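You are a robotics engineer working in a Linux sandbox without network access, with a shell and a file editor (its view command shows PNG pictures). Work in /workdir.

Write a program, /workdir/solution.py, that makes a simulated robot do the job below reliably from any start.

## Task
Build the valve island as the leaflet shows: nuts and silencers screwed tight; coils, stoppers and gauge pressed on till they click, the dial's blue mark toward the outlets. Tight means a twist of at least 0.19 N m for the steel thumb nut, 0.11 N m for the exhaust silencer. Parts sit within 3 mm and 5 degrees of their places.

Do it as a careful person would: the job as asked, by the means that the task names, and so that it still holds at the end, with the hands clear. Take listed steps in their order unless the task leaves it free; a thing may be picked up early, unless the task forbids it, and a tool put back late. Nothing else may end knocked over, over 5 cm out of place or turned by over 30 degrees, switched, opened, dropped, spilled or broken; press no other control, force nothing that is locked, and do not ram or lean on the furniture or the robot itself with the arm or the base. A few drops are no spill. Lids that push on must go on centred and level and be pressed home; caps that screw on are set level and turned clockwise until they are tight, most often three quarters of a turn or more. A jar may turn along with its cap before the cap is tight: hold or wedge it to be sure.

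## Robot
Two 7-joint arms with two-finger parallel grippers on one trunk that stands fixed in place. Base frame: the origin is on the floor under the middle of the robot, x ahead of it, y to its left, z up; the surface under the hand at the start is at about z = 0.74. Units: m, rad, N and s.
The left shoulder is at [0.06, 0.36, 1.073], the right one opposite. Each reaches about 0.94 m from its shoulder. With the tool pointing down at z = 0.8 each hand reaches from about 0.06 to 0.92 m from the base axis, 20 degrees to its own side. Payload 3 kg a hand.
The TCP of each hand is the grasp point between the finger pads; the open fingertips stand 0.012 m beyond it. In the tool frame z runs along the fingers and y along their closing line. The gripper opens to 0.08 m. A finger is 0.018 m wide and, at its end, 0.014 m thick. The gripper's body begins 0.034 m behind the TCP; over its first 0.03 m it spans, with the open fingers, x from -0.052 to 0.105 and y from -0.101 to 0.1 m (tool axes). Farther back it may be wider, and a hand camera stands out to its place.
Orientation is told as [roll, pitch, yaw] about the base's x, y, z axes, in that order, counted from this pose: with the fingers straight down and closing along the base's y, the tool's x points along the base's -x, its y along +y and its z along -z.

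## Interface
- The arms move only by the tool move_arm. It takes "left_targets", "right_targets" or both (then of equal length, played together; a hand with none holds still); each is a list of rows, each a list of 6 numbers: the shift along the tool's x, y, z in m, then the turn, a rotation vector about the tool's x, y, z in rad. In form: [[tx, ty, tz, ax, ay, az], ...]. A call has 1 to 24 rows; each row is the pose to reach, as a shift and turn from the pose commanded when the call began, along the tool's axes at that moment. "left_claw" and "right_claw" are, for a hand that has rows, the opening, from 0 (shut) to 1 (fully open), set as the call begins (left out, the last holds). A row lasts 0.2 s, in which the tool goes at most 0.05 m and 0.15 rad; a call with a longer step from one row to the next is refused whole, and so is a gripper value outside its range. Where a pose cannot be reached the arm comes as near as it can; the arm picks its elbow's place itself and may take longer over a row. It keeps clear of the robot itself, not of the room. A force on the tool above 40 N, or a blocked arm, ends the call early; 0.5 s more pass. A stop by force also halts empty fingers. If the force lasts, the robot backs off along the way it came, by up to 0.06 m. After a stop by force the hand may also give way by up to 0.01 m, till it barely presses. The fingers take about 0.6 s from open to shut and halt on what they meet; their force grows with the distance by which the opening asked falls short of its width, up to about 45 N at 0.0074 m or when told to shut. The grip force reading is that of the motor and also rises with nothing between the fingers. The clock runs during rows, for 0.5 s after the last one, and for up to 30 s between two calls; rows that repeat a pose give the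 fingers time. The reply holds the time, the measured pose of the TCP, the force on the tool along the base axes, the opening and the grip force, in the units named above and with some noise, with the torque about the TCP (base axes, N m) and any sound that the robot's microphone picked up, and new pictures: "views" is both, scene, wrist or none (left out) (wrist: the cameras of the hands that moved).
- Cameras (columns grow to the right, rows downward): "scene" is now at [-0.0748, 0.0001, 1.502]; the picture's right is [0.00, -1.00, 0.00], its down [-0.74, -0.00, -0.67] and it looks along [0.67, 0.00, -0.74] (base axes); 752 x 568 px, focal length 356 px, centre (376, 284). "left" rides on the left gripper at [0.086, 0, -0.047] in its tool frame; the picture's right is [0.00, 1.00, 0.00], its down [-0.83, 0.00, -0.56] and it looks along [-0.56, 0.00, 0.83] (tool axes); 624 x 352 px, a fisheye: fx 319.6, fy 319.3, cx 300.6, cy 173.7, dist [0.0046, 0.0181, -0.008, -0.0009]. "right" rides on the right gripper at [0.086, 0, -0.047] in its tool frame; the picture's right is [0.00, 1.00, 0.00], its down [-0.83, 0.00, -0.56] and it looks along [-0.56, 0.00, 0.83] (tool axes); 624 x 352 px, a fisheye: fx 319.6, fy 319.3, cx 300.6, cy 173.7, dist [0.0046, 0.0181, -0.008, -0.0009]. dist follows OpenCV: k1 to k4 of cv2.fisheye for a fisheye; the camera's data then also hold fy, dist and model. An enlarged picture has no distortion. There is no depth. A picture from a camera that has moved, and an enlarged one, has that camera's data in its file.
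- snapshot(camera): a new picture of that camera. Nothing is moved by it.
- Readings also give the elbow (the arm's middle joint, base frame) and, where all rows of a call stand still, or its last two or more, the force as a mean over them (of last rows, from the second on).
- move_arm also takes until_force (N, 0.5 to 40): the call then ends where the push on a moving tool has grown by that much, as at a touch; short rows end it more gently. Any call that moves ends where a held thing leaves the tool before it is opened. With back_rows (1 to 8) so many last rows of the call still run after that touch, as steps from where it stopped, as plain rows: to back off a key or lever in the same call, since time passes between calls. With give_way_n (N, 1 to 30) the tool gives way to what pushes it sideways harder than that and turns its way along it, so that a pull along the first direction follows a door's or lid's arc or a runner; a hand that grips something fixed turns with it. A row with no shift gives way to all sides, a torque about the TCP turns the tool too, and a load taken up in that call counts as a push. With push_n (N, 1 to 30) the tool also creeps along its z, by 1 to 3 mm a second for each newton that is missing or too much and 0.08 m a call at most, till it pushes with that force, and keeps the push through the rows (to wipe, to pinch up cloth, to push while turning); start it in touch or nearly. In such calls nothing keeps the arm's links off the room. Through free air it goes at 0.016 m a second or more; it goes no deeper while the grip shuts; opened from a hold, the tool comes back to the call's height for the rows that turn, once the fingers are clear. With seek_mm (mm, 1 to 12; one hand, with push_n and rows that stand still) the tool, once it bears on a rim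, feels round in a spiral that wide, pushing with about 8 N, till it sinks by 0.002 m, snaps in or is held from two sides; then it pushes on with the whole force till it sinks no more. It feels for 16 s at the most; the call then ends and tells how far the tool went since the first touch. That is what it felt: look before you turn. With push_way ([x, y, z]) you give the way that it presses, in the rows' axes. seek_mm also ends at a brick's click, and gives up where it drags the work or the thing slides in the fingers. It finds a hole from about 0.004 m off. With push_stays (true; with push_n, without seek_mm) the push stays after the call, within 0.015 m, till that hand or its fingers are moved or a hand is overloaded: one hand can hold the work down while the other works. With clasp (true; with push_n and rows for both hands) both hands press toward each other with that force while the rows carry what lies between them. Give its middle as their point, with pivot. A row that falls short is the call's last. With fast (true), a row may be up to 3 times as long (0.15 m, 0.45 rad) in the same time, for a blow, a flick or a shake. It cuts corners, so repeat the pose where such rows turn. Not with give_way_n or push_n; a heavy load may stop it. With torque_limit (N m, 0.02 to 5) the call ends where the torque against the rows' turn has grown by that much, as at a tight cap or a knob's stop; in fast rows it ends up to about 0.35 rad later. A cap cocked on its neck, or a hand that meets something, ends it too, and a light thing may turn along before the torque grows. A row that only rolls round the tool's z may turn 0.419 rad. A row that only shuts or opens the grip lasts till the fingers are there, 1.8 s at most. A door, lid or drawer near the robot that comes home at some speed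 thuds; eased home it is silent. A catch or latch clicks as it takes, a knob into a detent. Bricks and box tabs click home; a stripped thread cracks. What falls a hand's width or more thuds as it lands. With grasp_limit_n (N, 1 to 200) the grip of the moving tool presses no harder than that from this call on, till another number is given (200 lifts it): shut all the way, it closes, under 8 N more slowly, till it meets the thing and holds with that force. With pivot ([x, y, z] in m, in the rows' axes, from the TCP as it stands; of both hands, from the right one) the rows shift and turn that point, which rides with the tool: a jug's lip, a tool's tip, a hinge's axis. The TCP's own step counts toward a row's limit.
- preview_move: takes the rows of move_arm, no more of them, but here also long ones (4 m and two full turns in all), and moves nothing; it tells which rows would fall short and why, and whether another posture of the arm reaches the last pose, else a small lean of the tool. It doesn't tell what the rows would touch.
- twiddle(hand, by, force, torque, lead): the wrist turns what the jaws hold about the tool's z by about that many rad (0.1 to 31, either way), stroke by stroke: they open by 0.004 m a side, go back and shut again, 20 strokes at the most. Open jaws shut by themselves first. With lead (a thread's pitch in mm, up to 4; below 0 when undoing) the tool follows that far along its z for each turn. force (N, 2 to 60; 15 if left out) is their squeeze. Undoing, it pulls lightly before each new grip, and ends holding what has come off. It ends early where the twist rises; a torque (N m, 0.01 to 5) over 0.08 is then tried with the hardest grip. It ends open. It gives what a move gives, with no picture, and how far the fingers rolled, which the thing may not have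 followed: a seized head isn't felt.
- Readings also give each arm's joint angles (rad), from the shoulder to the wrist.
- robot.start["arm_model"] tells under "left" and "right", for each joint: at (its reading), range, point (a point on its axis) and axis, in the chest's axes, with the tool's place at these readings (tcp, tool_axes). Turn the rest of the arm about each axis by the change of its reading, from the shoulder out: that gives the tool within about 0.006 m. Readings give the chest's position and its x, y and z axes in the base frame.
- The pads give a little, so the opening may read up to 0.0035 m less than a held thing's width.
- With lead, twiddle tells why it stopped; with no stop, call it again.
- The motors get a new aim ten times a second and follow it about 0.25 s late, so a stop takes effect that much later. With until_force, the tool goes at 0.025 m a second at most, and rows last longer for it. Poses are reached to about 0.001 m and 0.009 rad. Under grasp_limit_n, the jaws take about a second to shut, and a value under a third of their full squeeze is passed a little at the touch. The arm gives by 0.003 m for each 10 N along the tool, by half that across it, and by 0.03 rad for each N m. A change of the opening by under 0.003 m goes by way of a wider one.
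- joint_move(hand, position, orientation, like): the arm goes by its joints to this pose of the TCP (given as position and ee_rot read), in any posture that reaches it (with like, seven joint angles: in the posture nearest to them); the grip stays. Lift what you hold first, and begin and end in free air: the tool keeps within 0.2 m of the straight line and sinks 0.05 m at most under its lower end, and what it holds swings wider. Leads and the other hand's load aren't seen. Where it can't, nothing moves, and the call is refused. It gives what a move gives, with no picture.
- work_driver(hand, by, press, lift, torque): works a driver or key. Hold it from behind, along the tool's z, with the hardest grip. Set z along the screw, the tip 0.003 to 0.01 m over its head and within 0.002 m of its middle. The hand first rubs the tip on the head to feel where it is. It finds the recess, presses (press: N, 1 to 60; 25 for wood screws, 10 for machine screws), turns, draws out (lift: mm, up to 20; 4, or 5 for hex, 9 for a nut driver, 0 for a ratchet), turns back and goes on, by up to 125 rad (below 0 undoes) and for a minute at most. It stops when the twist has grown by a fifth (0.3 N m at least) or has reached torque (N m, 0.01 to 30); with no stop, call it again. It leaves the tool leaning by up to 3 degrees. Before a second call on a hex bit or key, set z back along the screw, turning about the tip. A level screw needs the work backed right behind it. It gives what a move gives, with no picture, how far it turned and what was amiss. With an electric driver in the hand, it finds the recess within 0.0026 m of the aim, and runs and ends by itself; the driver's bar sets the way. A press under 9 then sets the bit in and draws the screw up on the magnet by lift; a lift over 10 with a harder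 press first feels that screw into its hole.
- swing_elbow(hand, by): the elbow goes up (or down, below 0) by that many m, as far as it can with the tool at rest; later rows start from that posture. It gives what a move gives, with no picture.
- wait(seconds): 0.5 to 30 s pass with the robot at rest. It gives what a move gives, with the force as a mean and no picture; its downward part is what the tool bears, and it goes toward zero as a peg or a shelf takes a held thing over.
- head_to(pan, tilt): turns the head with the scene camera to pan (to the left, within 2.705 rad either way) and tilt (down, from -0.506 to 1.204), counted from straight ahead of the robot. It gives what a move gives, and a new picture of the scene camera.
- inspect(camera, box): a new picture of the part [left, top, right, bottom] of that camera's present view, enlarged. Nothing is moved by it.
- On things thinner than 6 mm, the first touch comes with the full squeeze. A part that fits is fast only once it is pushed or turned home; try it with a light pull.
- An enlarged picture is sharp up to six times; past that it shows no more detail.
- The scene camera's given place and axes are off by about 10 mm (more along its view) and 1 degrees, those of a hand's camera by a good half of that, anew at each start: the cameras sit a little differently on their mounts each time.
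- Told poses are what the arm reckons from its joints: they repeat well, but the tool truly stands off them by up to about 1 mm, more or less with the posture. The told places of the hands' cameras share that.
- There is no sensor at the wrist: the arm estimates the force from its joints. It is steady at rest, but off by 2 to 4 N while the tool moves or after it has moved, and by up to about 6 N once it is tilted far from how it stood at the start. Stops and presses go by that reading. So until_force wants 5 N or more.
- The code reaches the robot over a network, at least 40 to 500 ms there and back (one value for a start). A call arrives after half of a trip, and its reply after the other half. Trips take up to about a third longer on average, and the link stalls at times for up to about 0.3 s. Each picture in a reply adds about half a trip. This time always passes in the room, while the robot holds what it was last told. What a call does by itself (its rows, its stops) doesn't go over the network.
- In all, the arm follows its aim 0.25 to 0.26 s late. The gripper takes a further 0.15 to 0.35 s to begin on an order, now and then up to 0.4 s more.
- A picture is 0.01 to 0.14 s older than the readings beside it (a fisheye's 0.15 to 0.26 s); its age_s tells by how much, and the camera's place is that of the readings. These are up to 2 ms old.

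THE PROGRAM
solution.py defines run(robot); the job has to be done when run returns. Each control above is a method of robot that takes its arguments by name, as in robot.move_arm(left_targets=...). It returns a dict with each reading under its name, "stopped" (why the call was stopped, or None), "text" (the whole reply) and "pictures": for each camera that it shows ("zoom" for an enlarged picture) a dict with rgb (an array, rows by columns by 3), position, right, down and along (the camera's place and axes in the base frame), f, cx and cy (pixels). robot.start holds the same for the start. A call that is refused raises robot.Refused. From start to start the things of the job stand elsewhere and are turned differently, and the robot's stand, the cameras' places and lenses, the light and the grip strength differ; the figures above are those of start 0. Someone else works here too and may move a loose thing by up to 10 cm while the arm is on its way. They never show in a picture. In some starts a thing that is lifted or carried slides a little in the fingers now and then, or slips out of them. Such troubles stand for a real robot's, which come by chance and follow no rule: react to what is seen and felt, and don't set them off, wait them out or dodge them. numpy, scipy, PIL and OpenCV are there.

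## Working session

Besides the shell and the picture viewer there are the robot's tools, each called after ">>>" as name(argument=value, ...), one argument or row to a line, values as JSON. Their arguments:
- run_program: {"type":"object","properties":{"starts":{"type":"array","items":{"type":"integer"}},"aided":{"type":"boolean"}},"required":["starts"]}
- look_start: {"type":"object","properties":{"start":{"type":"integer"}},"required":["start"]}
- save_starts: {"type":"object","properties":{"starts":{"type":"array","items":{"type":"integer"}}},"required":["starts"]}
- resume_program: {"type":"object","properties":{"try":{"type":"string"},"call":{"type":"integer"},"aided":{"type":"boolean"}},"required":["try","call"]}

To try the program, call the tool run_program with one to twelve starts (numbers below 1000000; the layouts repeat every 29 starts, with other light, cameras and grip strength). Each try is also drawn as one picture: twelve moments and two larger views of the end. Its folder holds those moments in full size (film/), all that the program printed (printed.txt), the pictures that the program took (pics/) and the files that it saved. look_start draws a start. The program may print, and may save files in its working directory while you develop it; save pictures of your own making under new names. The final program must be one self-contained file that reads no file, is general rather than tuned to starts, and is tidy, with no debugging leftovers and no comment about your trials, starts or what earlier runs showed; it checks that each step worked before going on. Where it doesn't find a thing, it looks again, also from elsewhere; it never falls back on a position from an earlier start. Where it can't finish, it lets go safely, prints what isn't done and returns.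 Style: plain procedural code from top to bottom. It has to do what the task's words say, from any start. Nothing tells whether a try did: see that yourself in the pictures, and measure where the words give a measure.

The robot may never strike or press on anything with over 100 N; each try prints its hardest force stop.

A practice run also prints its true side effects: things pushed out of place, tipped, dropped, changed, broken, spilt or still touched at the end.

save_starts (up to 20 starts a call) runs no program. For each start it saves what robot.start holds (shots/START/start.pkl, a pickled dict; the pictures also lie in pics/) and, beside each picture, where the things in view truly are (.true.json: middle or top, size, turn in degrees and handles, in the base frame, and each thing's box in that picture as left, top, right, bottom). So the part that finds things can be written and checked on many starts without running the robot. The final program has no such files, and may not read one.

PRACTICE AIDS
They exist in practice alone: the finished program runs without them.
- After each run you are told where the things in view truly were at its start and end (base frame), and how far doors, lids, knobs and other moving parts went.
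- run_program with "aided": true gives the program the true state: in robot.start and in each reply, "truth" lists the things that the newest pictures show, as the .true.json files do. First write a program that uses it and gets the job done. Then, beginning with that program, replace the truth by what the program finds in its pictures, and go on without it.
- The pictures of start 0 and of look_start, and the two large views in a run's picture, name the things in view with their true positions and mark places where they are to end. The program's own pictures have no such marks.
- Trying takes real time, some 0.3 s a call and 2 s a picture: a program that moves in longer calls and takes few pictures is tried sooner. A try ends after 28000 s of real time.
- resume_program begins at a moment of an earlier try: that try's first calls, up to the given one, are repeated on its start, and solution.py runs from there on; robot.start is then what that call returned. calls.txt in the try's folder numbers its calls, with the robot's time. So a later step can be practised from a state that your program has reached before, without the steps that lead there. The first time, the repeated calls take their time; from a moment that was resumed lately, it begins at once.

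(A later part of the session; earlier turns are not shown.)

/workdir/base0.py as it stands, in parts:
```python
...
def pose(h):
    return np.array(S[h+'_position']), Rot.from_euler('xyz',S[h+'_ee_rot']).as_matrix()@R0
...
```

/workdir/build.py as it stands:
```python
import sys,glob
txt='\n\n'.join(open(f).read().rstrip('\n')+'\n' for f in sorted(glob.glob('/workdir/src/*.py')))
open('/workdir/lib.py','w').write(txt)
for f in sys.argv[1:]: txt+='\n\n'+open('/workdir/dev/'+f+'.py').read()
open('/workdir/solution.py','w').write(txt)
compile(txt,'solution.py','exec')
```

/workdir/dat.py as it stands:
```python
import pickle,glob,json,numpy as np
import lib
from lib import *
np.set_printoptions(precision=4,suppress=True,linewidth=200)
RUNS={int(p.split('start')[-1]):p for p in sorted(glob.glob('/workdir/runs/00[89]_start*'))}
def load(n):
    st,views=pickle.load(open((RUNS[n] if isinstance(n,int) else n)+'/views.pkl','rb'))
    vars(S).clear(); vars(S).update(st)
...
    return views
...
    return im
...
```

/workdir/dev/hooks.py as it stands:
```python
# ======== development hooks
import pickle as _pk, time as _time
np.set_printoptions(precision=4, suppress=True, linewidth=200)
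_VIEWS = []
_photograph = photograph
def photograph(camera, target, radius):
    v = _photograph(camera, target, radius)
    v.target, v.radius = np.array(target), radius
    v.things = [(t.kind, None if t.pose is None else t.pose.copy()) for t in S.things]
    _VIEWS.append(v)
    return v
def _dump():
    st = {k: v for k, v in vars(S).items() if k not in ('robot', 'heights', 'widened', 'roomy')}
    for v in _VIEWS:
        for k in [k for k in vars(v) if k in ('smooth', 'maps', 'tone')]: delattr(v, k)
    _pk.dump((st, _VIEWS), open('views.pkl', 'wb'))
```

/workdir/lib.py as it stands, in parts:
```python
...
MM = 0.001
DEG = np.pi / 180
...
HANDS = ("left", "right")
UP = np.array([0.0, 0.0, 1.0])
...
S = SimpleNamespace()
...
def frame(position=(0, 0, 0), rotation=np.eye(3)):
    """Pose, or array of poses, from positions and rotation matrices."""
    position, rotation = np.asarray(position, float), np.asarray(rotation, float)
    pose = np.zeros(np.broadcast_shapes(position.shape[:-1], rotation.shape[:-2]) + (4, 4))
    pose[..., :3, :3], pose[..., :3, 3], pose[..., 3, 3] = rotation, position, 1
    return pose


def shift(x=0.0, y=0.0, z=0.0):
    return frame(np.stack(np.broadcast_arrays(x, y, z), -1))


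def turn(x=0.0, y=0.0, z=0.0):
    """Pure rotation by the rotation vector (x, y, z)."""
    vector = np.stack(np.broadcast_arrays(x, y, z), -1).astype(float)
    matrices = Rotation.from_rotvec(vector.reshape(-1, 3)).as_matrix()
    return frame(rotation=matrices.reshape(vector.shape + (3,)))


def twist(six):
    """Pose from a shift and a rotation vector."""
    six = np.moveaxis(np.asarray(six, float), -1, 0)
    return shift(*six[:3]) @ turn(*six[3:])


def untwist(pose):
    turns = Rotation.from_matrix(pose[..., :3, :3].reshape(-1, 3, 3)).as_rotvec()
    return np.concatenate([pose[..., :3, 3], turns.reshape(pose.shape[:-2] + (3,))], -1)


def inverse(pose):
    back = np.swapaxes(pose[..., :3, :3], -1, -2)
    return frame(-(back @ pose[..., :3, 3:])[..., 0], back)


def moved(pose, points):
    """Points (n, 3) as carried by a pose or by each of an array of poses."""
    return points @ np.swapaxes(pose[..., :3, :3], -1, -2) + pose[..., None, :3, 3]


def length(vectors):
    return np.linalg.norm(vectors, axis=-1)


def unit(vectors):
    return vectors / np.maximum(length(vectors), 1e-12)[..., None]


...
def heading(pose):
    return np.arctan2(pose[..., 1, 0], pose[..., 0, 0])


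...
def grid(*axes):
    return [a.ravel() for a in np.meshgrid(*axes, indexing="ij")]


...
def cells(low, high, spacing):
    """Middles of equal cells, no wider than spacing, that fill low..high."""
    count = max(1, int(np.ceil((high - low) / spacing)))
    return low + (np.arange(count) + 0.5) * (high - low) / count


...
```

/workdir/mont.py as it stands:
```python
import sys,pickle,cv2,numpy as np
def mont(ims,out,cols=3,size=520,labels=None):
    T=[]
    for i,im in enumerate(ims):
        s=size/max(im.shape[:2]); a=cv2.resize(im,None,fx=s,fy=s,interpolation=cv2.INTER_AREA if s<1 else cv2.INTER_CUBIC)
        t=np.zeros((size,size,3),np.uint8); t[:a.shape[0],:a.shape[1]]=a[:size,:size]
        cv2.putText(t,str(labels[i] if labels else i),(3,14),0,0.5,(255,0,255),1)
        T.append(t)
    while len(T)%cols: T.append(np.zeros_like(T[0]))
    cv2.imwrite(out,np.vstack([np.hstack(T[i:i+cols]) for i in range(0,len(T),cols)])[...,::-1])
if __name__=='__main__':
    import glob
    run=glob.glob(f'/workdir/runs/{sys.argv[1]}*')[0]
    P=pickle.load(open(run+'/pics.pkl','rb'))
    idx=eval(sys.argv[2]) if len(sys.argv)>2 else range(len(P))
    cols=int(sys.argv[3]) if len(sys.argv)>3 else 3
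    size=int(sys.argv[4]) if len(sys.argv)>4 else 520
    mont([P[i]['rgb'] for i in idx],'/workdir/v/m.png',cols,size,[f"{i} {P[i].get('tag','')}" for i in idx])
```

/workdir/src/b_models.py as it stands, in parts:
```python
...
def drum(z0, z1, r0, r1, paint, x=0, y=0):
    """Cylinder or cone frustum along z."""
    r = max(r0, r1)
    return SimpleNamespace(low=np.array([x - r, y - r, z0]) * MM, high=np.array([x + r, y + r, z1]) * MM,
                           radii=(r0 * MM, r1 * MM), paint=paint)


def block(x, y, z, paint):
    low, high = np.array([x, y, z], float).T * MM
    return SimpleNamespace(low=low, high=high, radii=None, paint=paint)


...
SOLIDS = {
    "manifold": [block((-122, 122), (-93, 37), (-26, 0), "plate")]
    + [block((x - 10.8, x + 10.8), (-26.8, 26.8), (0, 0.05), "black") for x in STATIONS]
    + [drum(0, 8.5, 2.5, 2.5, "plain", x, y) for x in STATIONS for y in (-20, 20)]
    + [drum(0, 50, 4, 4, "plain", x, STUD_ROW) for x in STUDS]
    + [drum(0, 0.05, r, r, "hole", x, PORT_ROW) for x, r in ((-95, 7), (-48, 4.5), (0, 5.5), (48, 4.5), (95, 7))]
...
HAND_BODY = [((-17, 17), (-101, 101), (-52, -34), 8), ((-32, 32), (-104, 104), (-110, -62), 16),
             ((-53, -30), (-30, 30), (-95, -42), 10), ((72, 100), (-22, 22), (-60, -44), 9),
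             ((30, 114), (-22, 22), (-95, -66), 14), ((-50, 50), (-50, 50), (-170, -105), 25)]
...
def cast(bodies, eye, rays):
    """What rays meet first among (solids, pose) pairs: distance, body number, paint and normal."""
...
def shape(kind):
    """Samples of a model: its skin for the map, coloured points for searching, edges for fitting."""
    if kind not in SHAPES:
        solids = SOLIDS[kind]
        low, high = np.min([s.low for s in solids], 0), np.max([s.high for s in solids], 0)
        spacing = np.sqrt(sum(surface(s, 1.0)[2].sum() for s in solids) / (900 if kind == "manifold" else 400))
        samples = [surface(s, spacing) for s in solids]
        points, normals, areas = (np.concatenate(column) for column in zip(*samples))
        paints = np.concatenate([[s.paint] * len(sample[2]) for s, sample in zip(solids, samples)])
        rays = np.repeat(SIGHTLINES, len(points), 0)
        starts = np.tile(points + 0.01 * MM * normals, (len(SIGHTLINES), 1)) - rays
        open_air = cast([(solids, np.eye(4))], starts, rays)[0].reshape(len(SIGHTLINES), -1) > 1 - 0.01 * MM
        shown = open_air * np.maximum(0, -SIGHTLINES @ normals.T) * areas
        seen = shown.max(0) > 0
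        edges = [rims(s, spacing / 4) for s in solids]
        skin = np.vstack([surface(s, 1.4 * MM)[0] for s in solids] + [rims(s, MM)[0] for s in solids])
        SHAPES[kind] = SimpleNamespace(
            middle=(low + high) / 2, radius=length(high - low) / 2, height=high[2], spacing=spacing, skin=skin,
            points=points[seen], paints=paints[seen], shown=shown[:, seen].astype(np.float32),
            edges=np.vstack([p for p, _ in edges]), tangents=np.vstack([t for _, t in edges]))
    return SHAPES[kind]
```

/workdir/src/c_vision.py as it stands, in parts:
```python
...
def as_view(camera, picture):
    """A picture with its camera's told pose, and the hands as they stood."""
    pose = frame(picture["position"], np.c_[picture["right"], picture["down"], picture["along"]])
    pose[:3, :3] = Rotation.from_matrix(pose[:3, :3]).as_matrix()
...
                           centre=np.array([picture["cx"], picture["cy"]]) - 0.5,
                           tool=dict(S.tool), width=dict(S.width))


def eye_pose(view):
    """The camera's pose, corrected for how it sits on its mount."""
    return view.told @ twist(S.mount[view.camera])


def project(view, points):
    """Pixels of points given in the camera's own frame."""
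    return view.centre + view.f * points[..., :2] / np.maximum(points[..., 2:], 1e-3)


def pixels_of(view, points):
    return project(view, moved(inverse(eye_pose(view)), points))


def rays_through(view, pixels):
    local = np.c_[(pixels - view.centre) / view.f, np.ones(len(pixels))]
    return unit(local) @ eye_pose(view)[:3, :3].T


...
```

View /workdir/v/m.png

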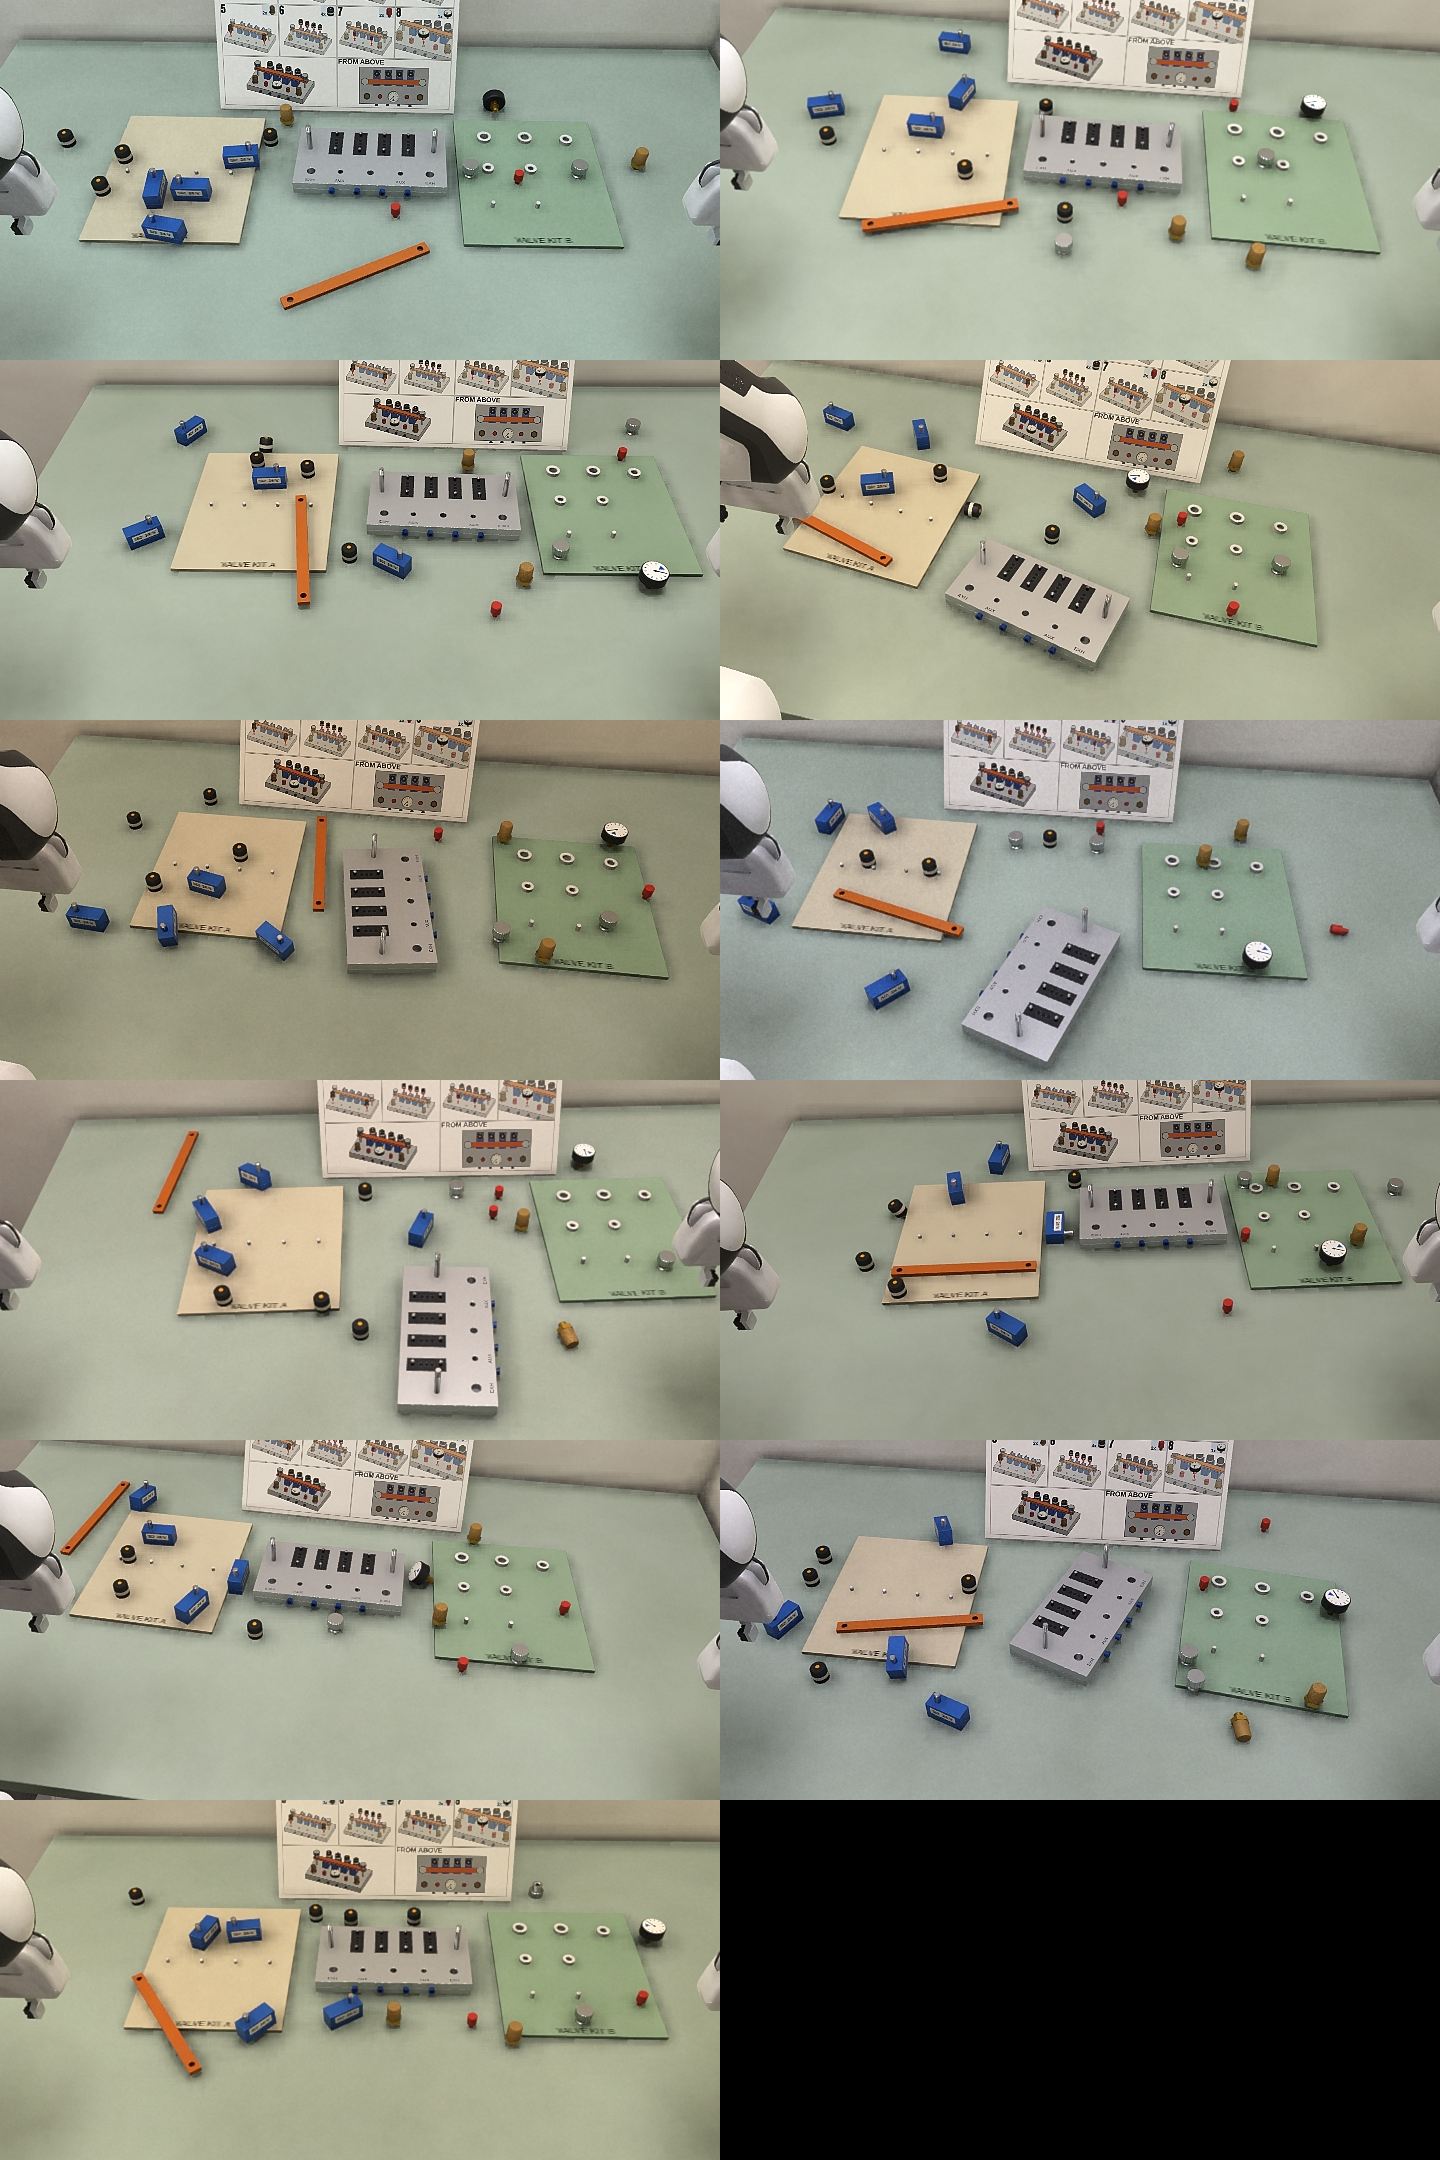

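```bash
cd /workdir && sed -i 's/shift(0.41, 0.47, 0.93)/shift(0.32, 0.48, 0.93)/; s/shift(0.41, -0.43, 0.93)/shift(0.32, -0.43, 0.93)/' src/d_arm.py && cat >> src/c_vision.py <<'E'


def sample(image, pixels):
    """Image values at pixels (a, b, 2), interpolated; zero outside the image."""
    return cv2.remap(image, pixels.astype(np.float32), None, cv2.INTER_LINEAR)


def in_view(view, pixels, border=3):
    return ((pixels > border) & (pixels < np.array(view.rgb.shape[1::-1]) - border - 1)).all(-1)


def hand_solids(width):
    """Blocks that cover the hand as cameras see it."""
    half = width / 2 / MM
    solids = [block(x, y, z, "hand") for x, y, z, _ in HAND_BODY if x[0] < 0] + [drum(-300, -100, 75, 75, "hand")]
    for side in (-1, 1):
        for x, y, z in ((10, (0, 16.5), (-10, 13)), (12, (1, 23), (-20, -10)), (13, (8, 30), (-40, -20))):
            solids.append(block((-x, x), sorted(side * (half + np.array(y))), z, "hand"))
    return solids


def bodies_in(view, without=None):
    """The hands and the known things, as the ray caster wants them."""
    hands = [(hand_solids(view.width[hand]), view.tool[hand]) for hand in HANDS]
    return hands + [(SOLIDS[t.kind], t.pose) for t in S.things if t.pose is not None and t is not without]


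# ---------------------------------------------------------------- fitting edges

def model_edges(kind, eye):
    """Sharp edges of a model, and the outlines of its round bodies for an eye in its frame."""
    points, tangents = [shape(kind).edges], [shape(kind).tangents]
    for solid in SOLIDS[kind]:
        if solid.radii and solid.high[2] - solid.low[2] > 2 * MM:
            middle = (solid.low + solid.high) * [0.5, 0.5, 0]
            off = (eye - middle)[:2]
            half = np.arccos(min(1, solid.radii[0] / length(off)))
            z = cells(solid.low[2], solid.high[2], shape(kind).spacing / 4)
            for angle in np.arctan2(off[1], off[0]) + np.array([-half, half]):
                out = np.array([np.cos(angle), np.sin(angle), 0])
                radius = np.interp(z, [solid.low[2], solid.high[2]], solid.radii)
                points.append(middle + np.outer(radius, out) + np.outer(z, UP))
                way = (solid.high[2] - solid.low[2]) * UP + np.diff(solid.radii) * out
                tangents.append(np.tile(unit(way), (len(z), 1)))
    return np.vstack(points), np.vstack(tangents)


def visible_edges(view, thing, pose):
    """Edge points of a thing that a view should show, their pixels, normals and the paints on both sides."""
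    eye = eye_pose(view)[:3, 3]
    points, tangents = model_edges(thing.kind, moved(inverse(pose), eye[None])[0])
    world = moved(pose, points)
    pixels = pixels_of(view, world)
    along = pixels_of(view, moved(pose, points + 0.1 * MM * tangents)) - pixels
    distance = length(world - eye)
    keep = np.flatnonzero(in_view(view, pixels, 6) & (length(along) > 0.025 * MM * view.f / distance))
    points, pixels, distance = points[keep], pixels[keep], distance[keep]
    normals = unit(along[keep])[:, ::-1] * [1, -1]
    bodies = [(SOLIDS[thing.kind], pose)] + bodies_in(view, thing)
    rays = [rays_through(view, pixels + step * normals) for step in (-1.5, 0, 1.5)]
    depth, body, paint, facing = (a.reshape((3, len(keep)) + a.shape[1:]) for a in cast(bodies, eye, np.vstack(rays)))
    sides = [0, 2]
    shown = (depth[1] > distance - 1.2 * MM) & ((body[sides] == 0) | (depth[sides] > distance - 2 * MM)).all(0)
    crease = (paint[0] != paint[2]) | ((facing[0] * facing[2]).sum(1) < 0.6) | (body[0] != body[2])
    keep = shown & crease & (body[sides] == 0).any(0)
    return SimpleNamespace(points=points[keep], pixels=pixels[keep], normals=normals[keep],
                           paints=paint[sides][:, keep], own=body[sides][:, keep] == 0)


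def measure_edges(view, edges, reach):
    """Shift of each edge point, along its normal, to the best step in colour, and how clear that step is."""
    steps = np.arange(-2 * reach - 6, 2 * reach + 7) / 2
    across = edges.pixels[:, None] + steps[:, None] * edges.normals[:, None]
    along = (edges.normals[:, ::-1] * [1, -1])[:, None]
    colours = sum(sample(view.smooth, across + k * along) for k in (-1, 0, 1)) / 3
    slope = length(colours[:, 2:] - colours[:, :-2])[:, 3:-3] / (colours[:, 4:-4].mean(2) + 40)
    worth = np.sqrt(slope) * np.exp(-0.7 * (steps[4:-4] / reach) ** 2)
    peaks = (slope[:, 1:-1] >= slope[:, :-2]) & (slope[:, 1:-1] > slope[:, 2:])
    best = np.argmax(worth[:, 1:-1] * peaks, 1) + 1
    before, top, after = (slope[np.arange(len(best)), best + k] for k in (-1, 0, 1))
    offset = steps[4 + best] + 0.25 * (before - after) / np.minimum(before - 2 * top + after, -1e-6)
    return offset, np.clip(top / 0.1 - 0.25, 0, 1) * peaks.any(1)


def fit_edges(thing, views, placing, sigmas, reaches):
    """Least-squares fit of a thing's edges to views.

    placing(x) gives the thing's pose in each view's camera frame; x has the prior spreads sigmas.
    The search for edges narrows through the reaches (metres). Returns x and the share of edges found.
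    """
    x = np.zeros(len(sigmas))
    for reach in reaches:
        found = []
        for view, local in zip(views, placing(x)):
            edges = visible_edges(view, thing, eye_pose(view) @ local)
            scale = view.f / length(local[:3, 3])
            edges.reach = int(np.clip(reach * scale, 2, 40))
            edges.offset, edges.clear = measure_edges(view, edges, edges.reach) if len(edges.points) else ([], [])
            edges.sigma = np.hypot(0.35, 0.1 * MM * scale)
            found.append(edges)

        def misses(x):
            return np.concatenate([(((project(view, moved(local, e.points)) - e.pixels) * e.normals).sum(1) - e.offset)
                                   / e.sigma for view, local, e in zip(views, placing(x), found)])

        clear = np.concatenate([e.clear for e in found])
        widest = np.concatenate([np.full(len(e.points), e.reach / e.sigma) for e in found])
        now = misses(x)
        jacobian = np.stack([(misses(x + 1e-6 * d) - now) / 1e-6 for d in np.eye(len(x))], 1)
        step = np.zeros_like(x)
        for narrowing in (0.6, 0.4, 0.3, 0.2, 0.15, 0.1, 0.1):
            left = now + jacobian @ step
            weight = 0.1 * clear / (1 + (left / np.maximum(narrowing * widest, 1.5)) ** 2) ** 2
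            normal = jacobian.T @ (jacobian * weight[:, None]) + np.diag(sigmas ** -2.0)
            step = -np.linalg.solve(normal, jacobian.T @ (weight * now) + x / sigmas ** 2)
        x = x + step
    S.last = found, now + jacobian @ step
    return x, (clear * (abs(now + jacobian @ step) < 2.5)).sum() / max(len(clear), 20)
E
python3 - <<'E'
import re
p='/workdir/src/c_vision.py'; s=open(p).read()
s=s.replace('''    return SimpleNamespace(camera=camera, rgb=picture["rgb"], told=pose, f=picture["f"],
''','''    return SimpleNamespace(camera=camera, rgb=picture["rgb"], told=pose, f=picture["f"], maps={},
                           smooth=cv2.GaussianBlur(picture["rgb"].astype(np.float32), (0, 0), 0.7),
''')
open(p,'w').write(s)
p='/workdir/src/b_models.py'; s=open(p).read()
s=s.replace("height=high[2], skin=skin,","height=high[2], spacing=spacing, skin=skin,")
open(p,'w').write(s)
p='/workdir/dev/hooks.py'; s=open(p).read()
s=s.replace("('colour', 'maps', 'tone')","('smooth', 'maps', 'tone')")
open(p,'w').write(s)
p='/workdir/dat.py'; s=open(p).read()
s=s.replace("    return views","""    for v in views:
        v.maps={}; v.smooth=cv2.GaussianBlur(v.rgb.astype(np.float32),(0,0),0.7)
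    return views
def overlay(view,things=None,zoom=1,col=(255,0,255)):
    im=cv2.resize(view.rgb,None,fx=zoom,fy=zoom,interpolation=cv2.INTER_CUBIC) if zoom!=1 else view.rgb.copy()
    for t in (things if things is not None else S.things):
        if t.pose is None: continue
        e=visible_edges(view,t,t.pose)
        for u,v in ((e.pixels+0.5)*zoom-0.5).round().astype(int): im[v,u]=col
    return im
def truth(n):
    return json.load(open(glob.glob(f'/workdir/shots/{n}/**/*scene*.true.json',recursive=True)[0]))
""")
open(p,'w').write(s)
E
python3 build.py; python3 -c "
from dat import *
t=truth(0); print(type(t)); print(str(t)[:900])"
```

```text
<class 'dict'>
{'time_s': 0.0, 'things': [{'name': 'valve manifold', 'centre': [0.694, 0.027, 0.778], 'size': [0.244, 0.137, 0.076], 'yaw': -91.0, 'tilt': 0, 'foot_top_z': [0.74, 0.816], 'box': [324, 246, 409, 286]}, {'name': 'solenoid valve', 'centre': [0.62, 0.306, 0.771], 'size': [0.024, 0.056, 0.046], 'yaw': -1.0, 'tilt': 0, 'foot_top_z': [0.748, 0.794], 'box': [257, 274, 280, 289]}, {'name': 'solenoid valve', 'centre': [0.54, 0.329, 0.771], 'size': [0.024, 0.056, 0.046], 'yaw': -11.0, 'tilt': 0, 'foot_top_z': [0.748, 0.794], 'box': [241, 294, 267, 312]}, {'name': 'solenoid valve', 'centre': [0.62, 0.362, 0.771], 'size': [0.024, 0.056, 0.046], 'yaw': -85.0, 'tilt': 0, 'foot_top_z': [0.748, 0.794], 'box': [242, 270, 256, 293]}, {'name': 'solenoid valve', 'centre': [0.695, 0.24, 0.771], 'size': [0.024, 0.056, 0.046], 'yaw': -173.0, 'tilt': 0, 'foot_top_z': [0.748, 0.794], 'box': [286, 255, 307, 271]}
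```

```bash
cd /workdir && cat > t1.py <<'E'
from dat import *
from mont import mont
import time
def rectified(view,img,z,centre,span,cell):
    n=int(span/cell)
    x,y=grid(centre[0]+cell*np.arange(-n,n+1),centre[1]+cell*np.arange(-n,n+1))
    px=pixels_of(view,np.c_[x,y,0*x+z]).reshape(2*n+1,2*n+1,2)
    return sample(img,px),x,y
def match(view,centre,span,yaws):
    L=np.log(view.smooth.mean(2)+10); L=np.clip(L-np.median(L),-1.2,0.1)
    cell=0.002
    R,x,y=rectified(view,L,0.766,centre,span+0.16,cell)
    n=80; u,v=grid(cell*np.arange(-n,n+1),cell*np.arange(-n,n+1)); best=(-9e9,)
    for yaw in yaws:
        p=moved(turn(z=-yaw),np.c_[u,v,0*u])
        plate=(abs(p[:,0])<.122)&(p[:,1]>-.093)&(p[:,1]<.037)
        g=(abs(abs(abs(p[:,0])-.04)-.02)<.0108)&(abs(p[:,1])<.0268)
        T=(plate*(g.sum()/plate.sum())-g).reshape(2*n+1,-1).astype(np.float32)
        C=cv2.filter2D(R,-1,T).ravel(); C[(abs(x-centre[0])>span)|(abs(y-centre[1])>span)]=-9e9
        k=C.argmax()
        if C[k]>best[0]: best=(C[k],shift(x[k],y[k],0.766)@turn(z=yaw))
    return best[1]
def solve(misses,sigmas):
    x=np.zeros(len(sigmas))
    for _ in range(4):
        now=misses(x); J=np.stack([(misses(x+1e-6*d)-now)/1e-6 for d in np.eye(len(x))],1)
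        x=x-np.linalg.solve(J.T@J+np.diag(sigmas**-2.),J.T@now+x/sigmas**2)
    return x
if __name__=='__main__':
  out={}
  for n in sorted(RUNS):
    V=load(n); P0=S.manifold.pose.copy(); S.leaflet.pose=None
    res={}
    for cam,views in (('left',V[4:9]),('right',V[11:16])):
        t0=time.time()
        loc=[]
        for v in views:
            p=match(v,P0[:3,3],0.025,heading(P0)+np.arange(-3,4)*DEG)
            x,q=fit_edges(S.manifold,[v],lambda x:[inverse(eye_pose(v))@p@twist(x)],np.r_[[.01]*3,[.03]*3],(.004,.002,.001))
            loc.append(inverse(eye_pose(v))@p@twist(x))
        def placing(x): return [inverse(v.told@twist(x[:6]))@P0@twist(x[6:12]) for v in views]
        sig=np.r_[[.006]*3,[.015]*3,.005,.005,.001,.002,.002,.02]
        x0=solve(lambda x:np.concatenate([untwist(inverse(a)@b)/np.r_[[.0005]*3,[.004]*3] for a,b in zip(loc,placing(x))]),sig)
        r=np.array([untwist(inverse(a)@b) for a,b in zip(loc,placing(x0))])
        print(n,cam,'mount',x0[:3]*1e3,x0[3:6]/DEG,'man',x0[6:9]*1e3,x0[9:]/DEG,'rms',(r**2).mean(0)**.5*np.r_[[1e3]*3,[1/DEG]*3],round(q,2),round(time.time()-t0,1))
        S.mount[cam]=x0[:6]; res[cam]=x0; res[cam+'loc']=loc
    out[n]=res
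  pickle.dump(out,open('cal1.pkl','wb'))
E
sed -i 's/precision=4/precision=2/' dat.py; python3 t1.py
```

```text
0 left mount [-1.6  -7.45  2.07] [-0.08  0.25 -0.63] man [-0.17 -0.23 -0.83] [-0.06 -0.05 -0.21] rms [0.16 0.23 0.26 0.08 0.09 0.03] 0.72 1.0
0 right mount [-9.22 -1.46  3.05] [-0.03  0.46  0.38] man [2.39 0.27 0.92] [-0.13 -0.12 -0.26] rms [0.4  0.33 0.18 0.2  0.13 0.06] 0.84 0.6
1 left mount [ 4.78 -1.66 -7.65] [-1.07 -0.33  0.28] man [-0.45  0.12 -0.37] [0.03 0.01 0.04] rms [0.11 0.12 0.26 0.04 0.03 0.04] 0.77 0.6
1 right mount [-3.48 -1.37 -0.17] [-0.53 -0.15 -0.56] man [ 0.71  1.58 -0.02] [-0.07 -0.03  0.17] rms [0.36 0.16 0.27 0.09 0.11 0.07] 0.69 0.5
2 left mount [ 0.47 -5.4   2.64] [-0.24 -0.68 -0.79] man [-0.92 -1.01 -0.34] [-0.14 -0.12 -0.39] rms [0.21 0.29 0.27 0.14 0.13 0.12] 0.82 0.6
2 right mount [ 5.59  1.41 -1.22] [-0.02  0.87 -0.26] man [ 1.48 -0.54 -0.14] [-0.05 -0.06 -0.37] rms [0.13 0.23 0.16 0.05 0.07 0.03] 0.86 0.7
3 left mount [ 1.5   0.8  -7.38] [-0.04 -0.27 -0.32] man [ 0.35 -0.53 -1.12] [-0.01 -0.    0.13] rms [0.19 0.19 0.18 0.03 0.06 0.02] 0.82 0.5
3 right mount [-5.61 -3.7   2.27] [ 0.26  0.28 -1.6 ] man [ 1.06 -0.5   2.61] [-0.12 -0.18  1.93] rms [1.32 1.25 2.92 0.21 0.36 0.43] 0.37 0.5
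4 left mount [-1.5   0.61 -9.98] [ 0.36  0.62 -0.23] man [ 0.98  0.47 -0.88] [ 0.01 -0.03  0.19] rms [0.17 0.08 0.32 0.03 0.06 0.01] 0.69 0.7
4 right mount [ 3.77 -3.24 -0.36] [ 0.21 -0.02 -0.15] man [-1.47  1.57  0.79] [-0.01  0.02  0.15] rms [0.42 0.07 0.45 0.16 0.15 0.07] 0.6 0.6
5 left mount [0.92 4.52 1.65] [ 0.09 -0.24 -0.38] man [ 0.33 -0.15 -1.12] [-0.03 -0.   -0.37] rms [0.36 0.2  0.23 0.08 0.05 0.03] 0.7 0.5
5 right mount [-1.66  1.74  5.93] [ 0.8   0.31 -0.1 ] man [-1.91  0.55 -0.26] [-0.09  0.11 -0.01] rms [0.22 0.2  0.56 0.15 0.11 0.1 ] 0.64 0.6
7 left mount [ 2.07 11.7   3.58] [-0.13  0.53  0.72] man [ 3.06 -0.28 -5.57] [-0.1  -0.31 -0.97] rms [3.12 1.07 4.05 0.43 0.73 0.33] 0.34 0.6
7 right mount [ -2.78  -2.4  -10.86] [-0.12  0.33  0.13] man [-0.03  0.42 -1.13] [-0.16 -0.04 -0.48] rms [0.71 0.45 0.96 0.2  0.25 0.08] 0.49 0.6
10 left mount [-6.16  7.94  1.67] [ 0.37 -0.05 -0.1 ] man [ 0.62 -0.01 -0.43] [ 0.01 -0.1   0.02] rms [0.19 0.2  0.49 0.09 0.12 0.04] 0.84 0.6
10 right mount [-8.09  3.64 -6.05] [0.2  0.1  0.93] man [-1.21  0.25  0.13] [-0.03 -0.03  0.02] rms [0.08 0.06 0.15 0.08 0.1  0.04] 0.86 0.6
12 left mount [ 7.08 -3.6  -1.36] [ 0.19 -0.02  0.06] man [-0.63  1.05  0.24] [-0.12  0.01  0.07] rms [0.25 0.32 0.38 0.26 0.23 0.19] 0.82 0.7
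12 right mount [-1.79 -2.88 -4.  ] [-0.03  0.08 -0.37] man [-0.42 -0.64  0.  ] [ 0.06  0.04 -0.01] rms [0.17 0.18 0.44 0.07 0.1  0.01] 0.85 0.6
13 left mount [-2.18 -0.68  0.11] [ 0.28  0.27 -0.29] man [ 0.34  0.31 -1.03] [-0.23  0.02 -0.5 ] rms [0.27 0.43 0.36 0.24 0.13 0.1 ] 0.62 0.7
13 right mount [ 4.42 -1.99  5.67] [0.69 0.55 0.29] man [ 0.75  0.21 -1.12] [-0.2   0.02 -0.57] rms [0.39 0.47 0.25 0.31 0.15 0.13] 0.76 0.7
16 left mount [ 4.95 -0.26 -2.25] [-0.13 -0.29  0.49] man [-0.99  1.06 -0.67] [-0.07  0.01 -0.  ] rms [0.1  0.27 0.25 0.1  0.05 0.04] 0.69 0.7
16 right mount [ 3.79  1.27 10.46] [-0.33 -0.32 -0.25] man [-0.64  0.29  0.3 ] [ 0.16 -0.01 -0.28] rms [0.99 0.92 2.4  0.64 0.67 0.13] 0.69 0.7
```

```bash
cd /workdir && cat > t2.py <<'E'
from dat import *
from mont import mont
C=pickle.load(open('cal1.pkl','rb'))
ims=[]
for n,cam in ((3,'right'),(7,'left'),(16,'right')):
    V=load(n); S.leaflet.pose=None
    for v,l in zip(V[4:9] if cam=='left' else V[11:16],C[n][cam+'loc']):
        S.manifold.pose=eye_pose(v)@l
        ims.append(overlay(v))
mont(ims,'v/m.png',5,400)
E
python3 t2.py
```

```text
(no output)
```

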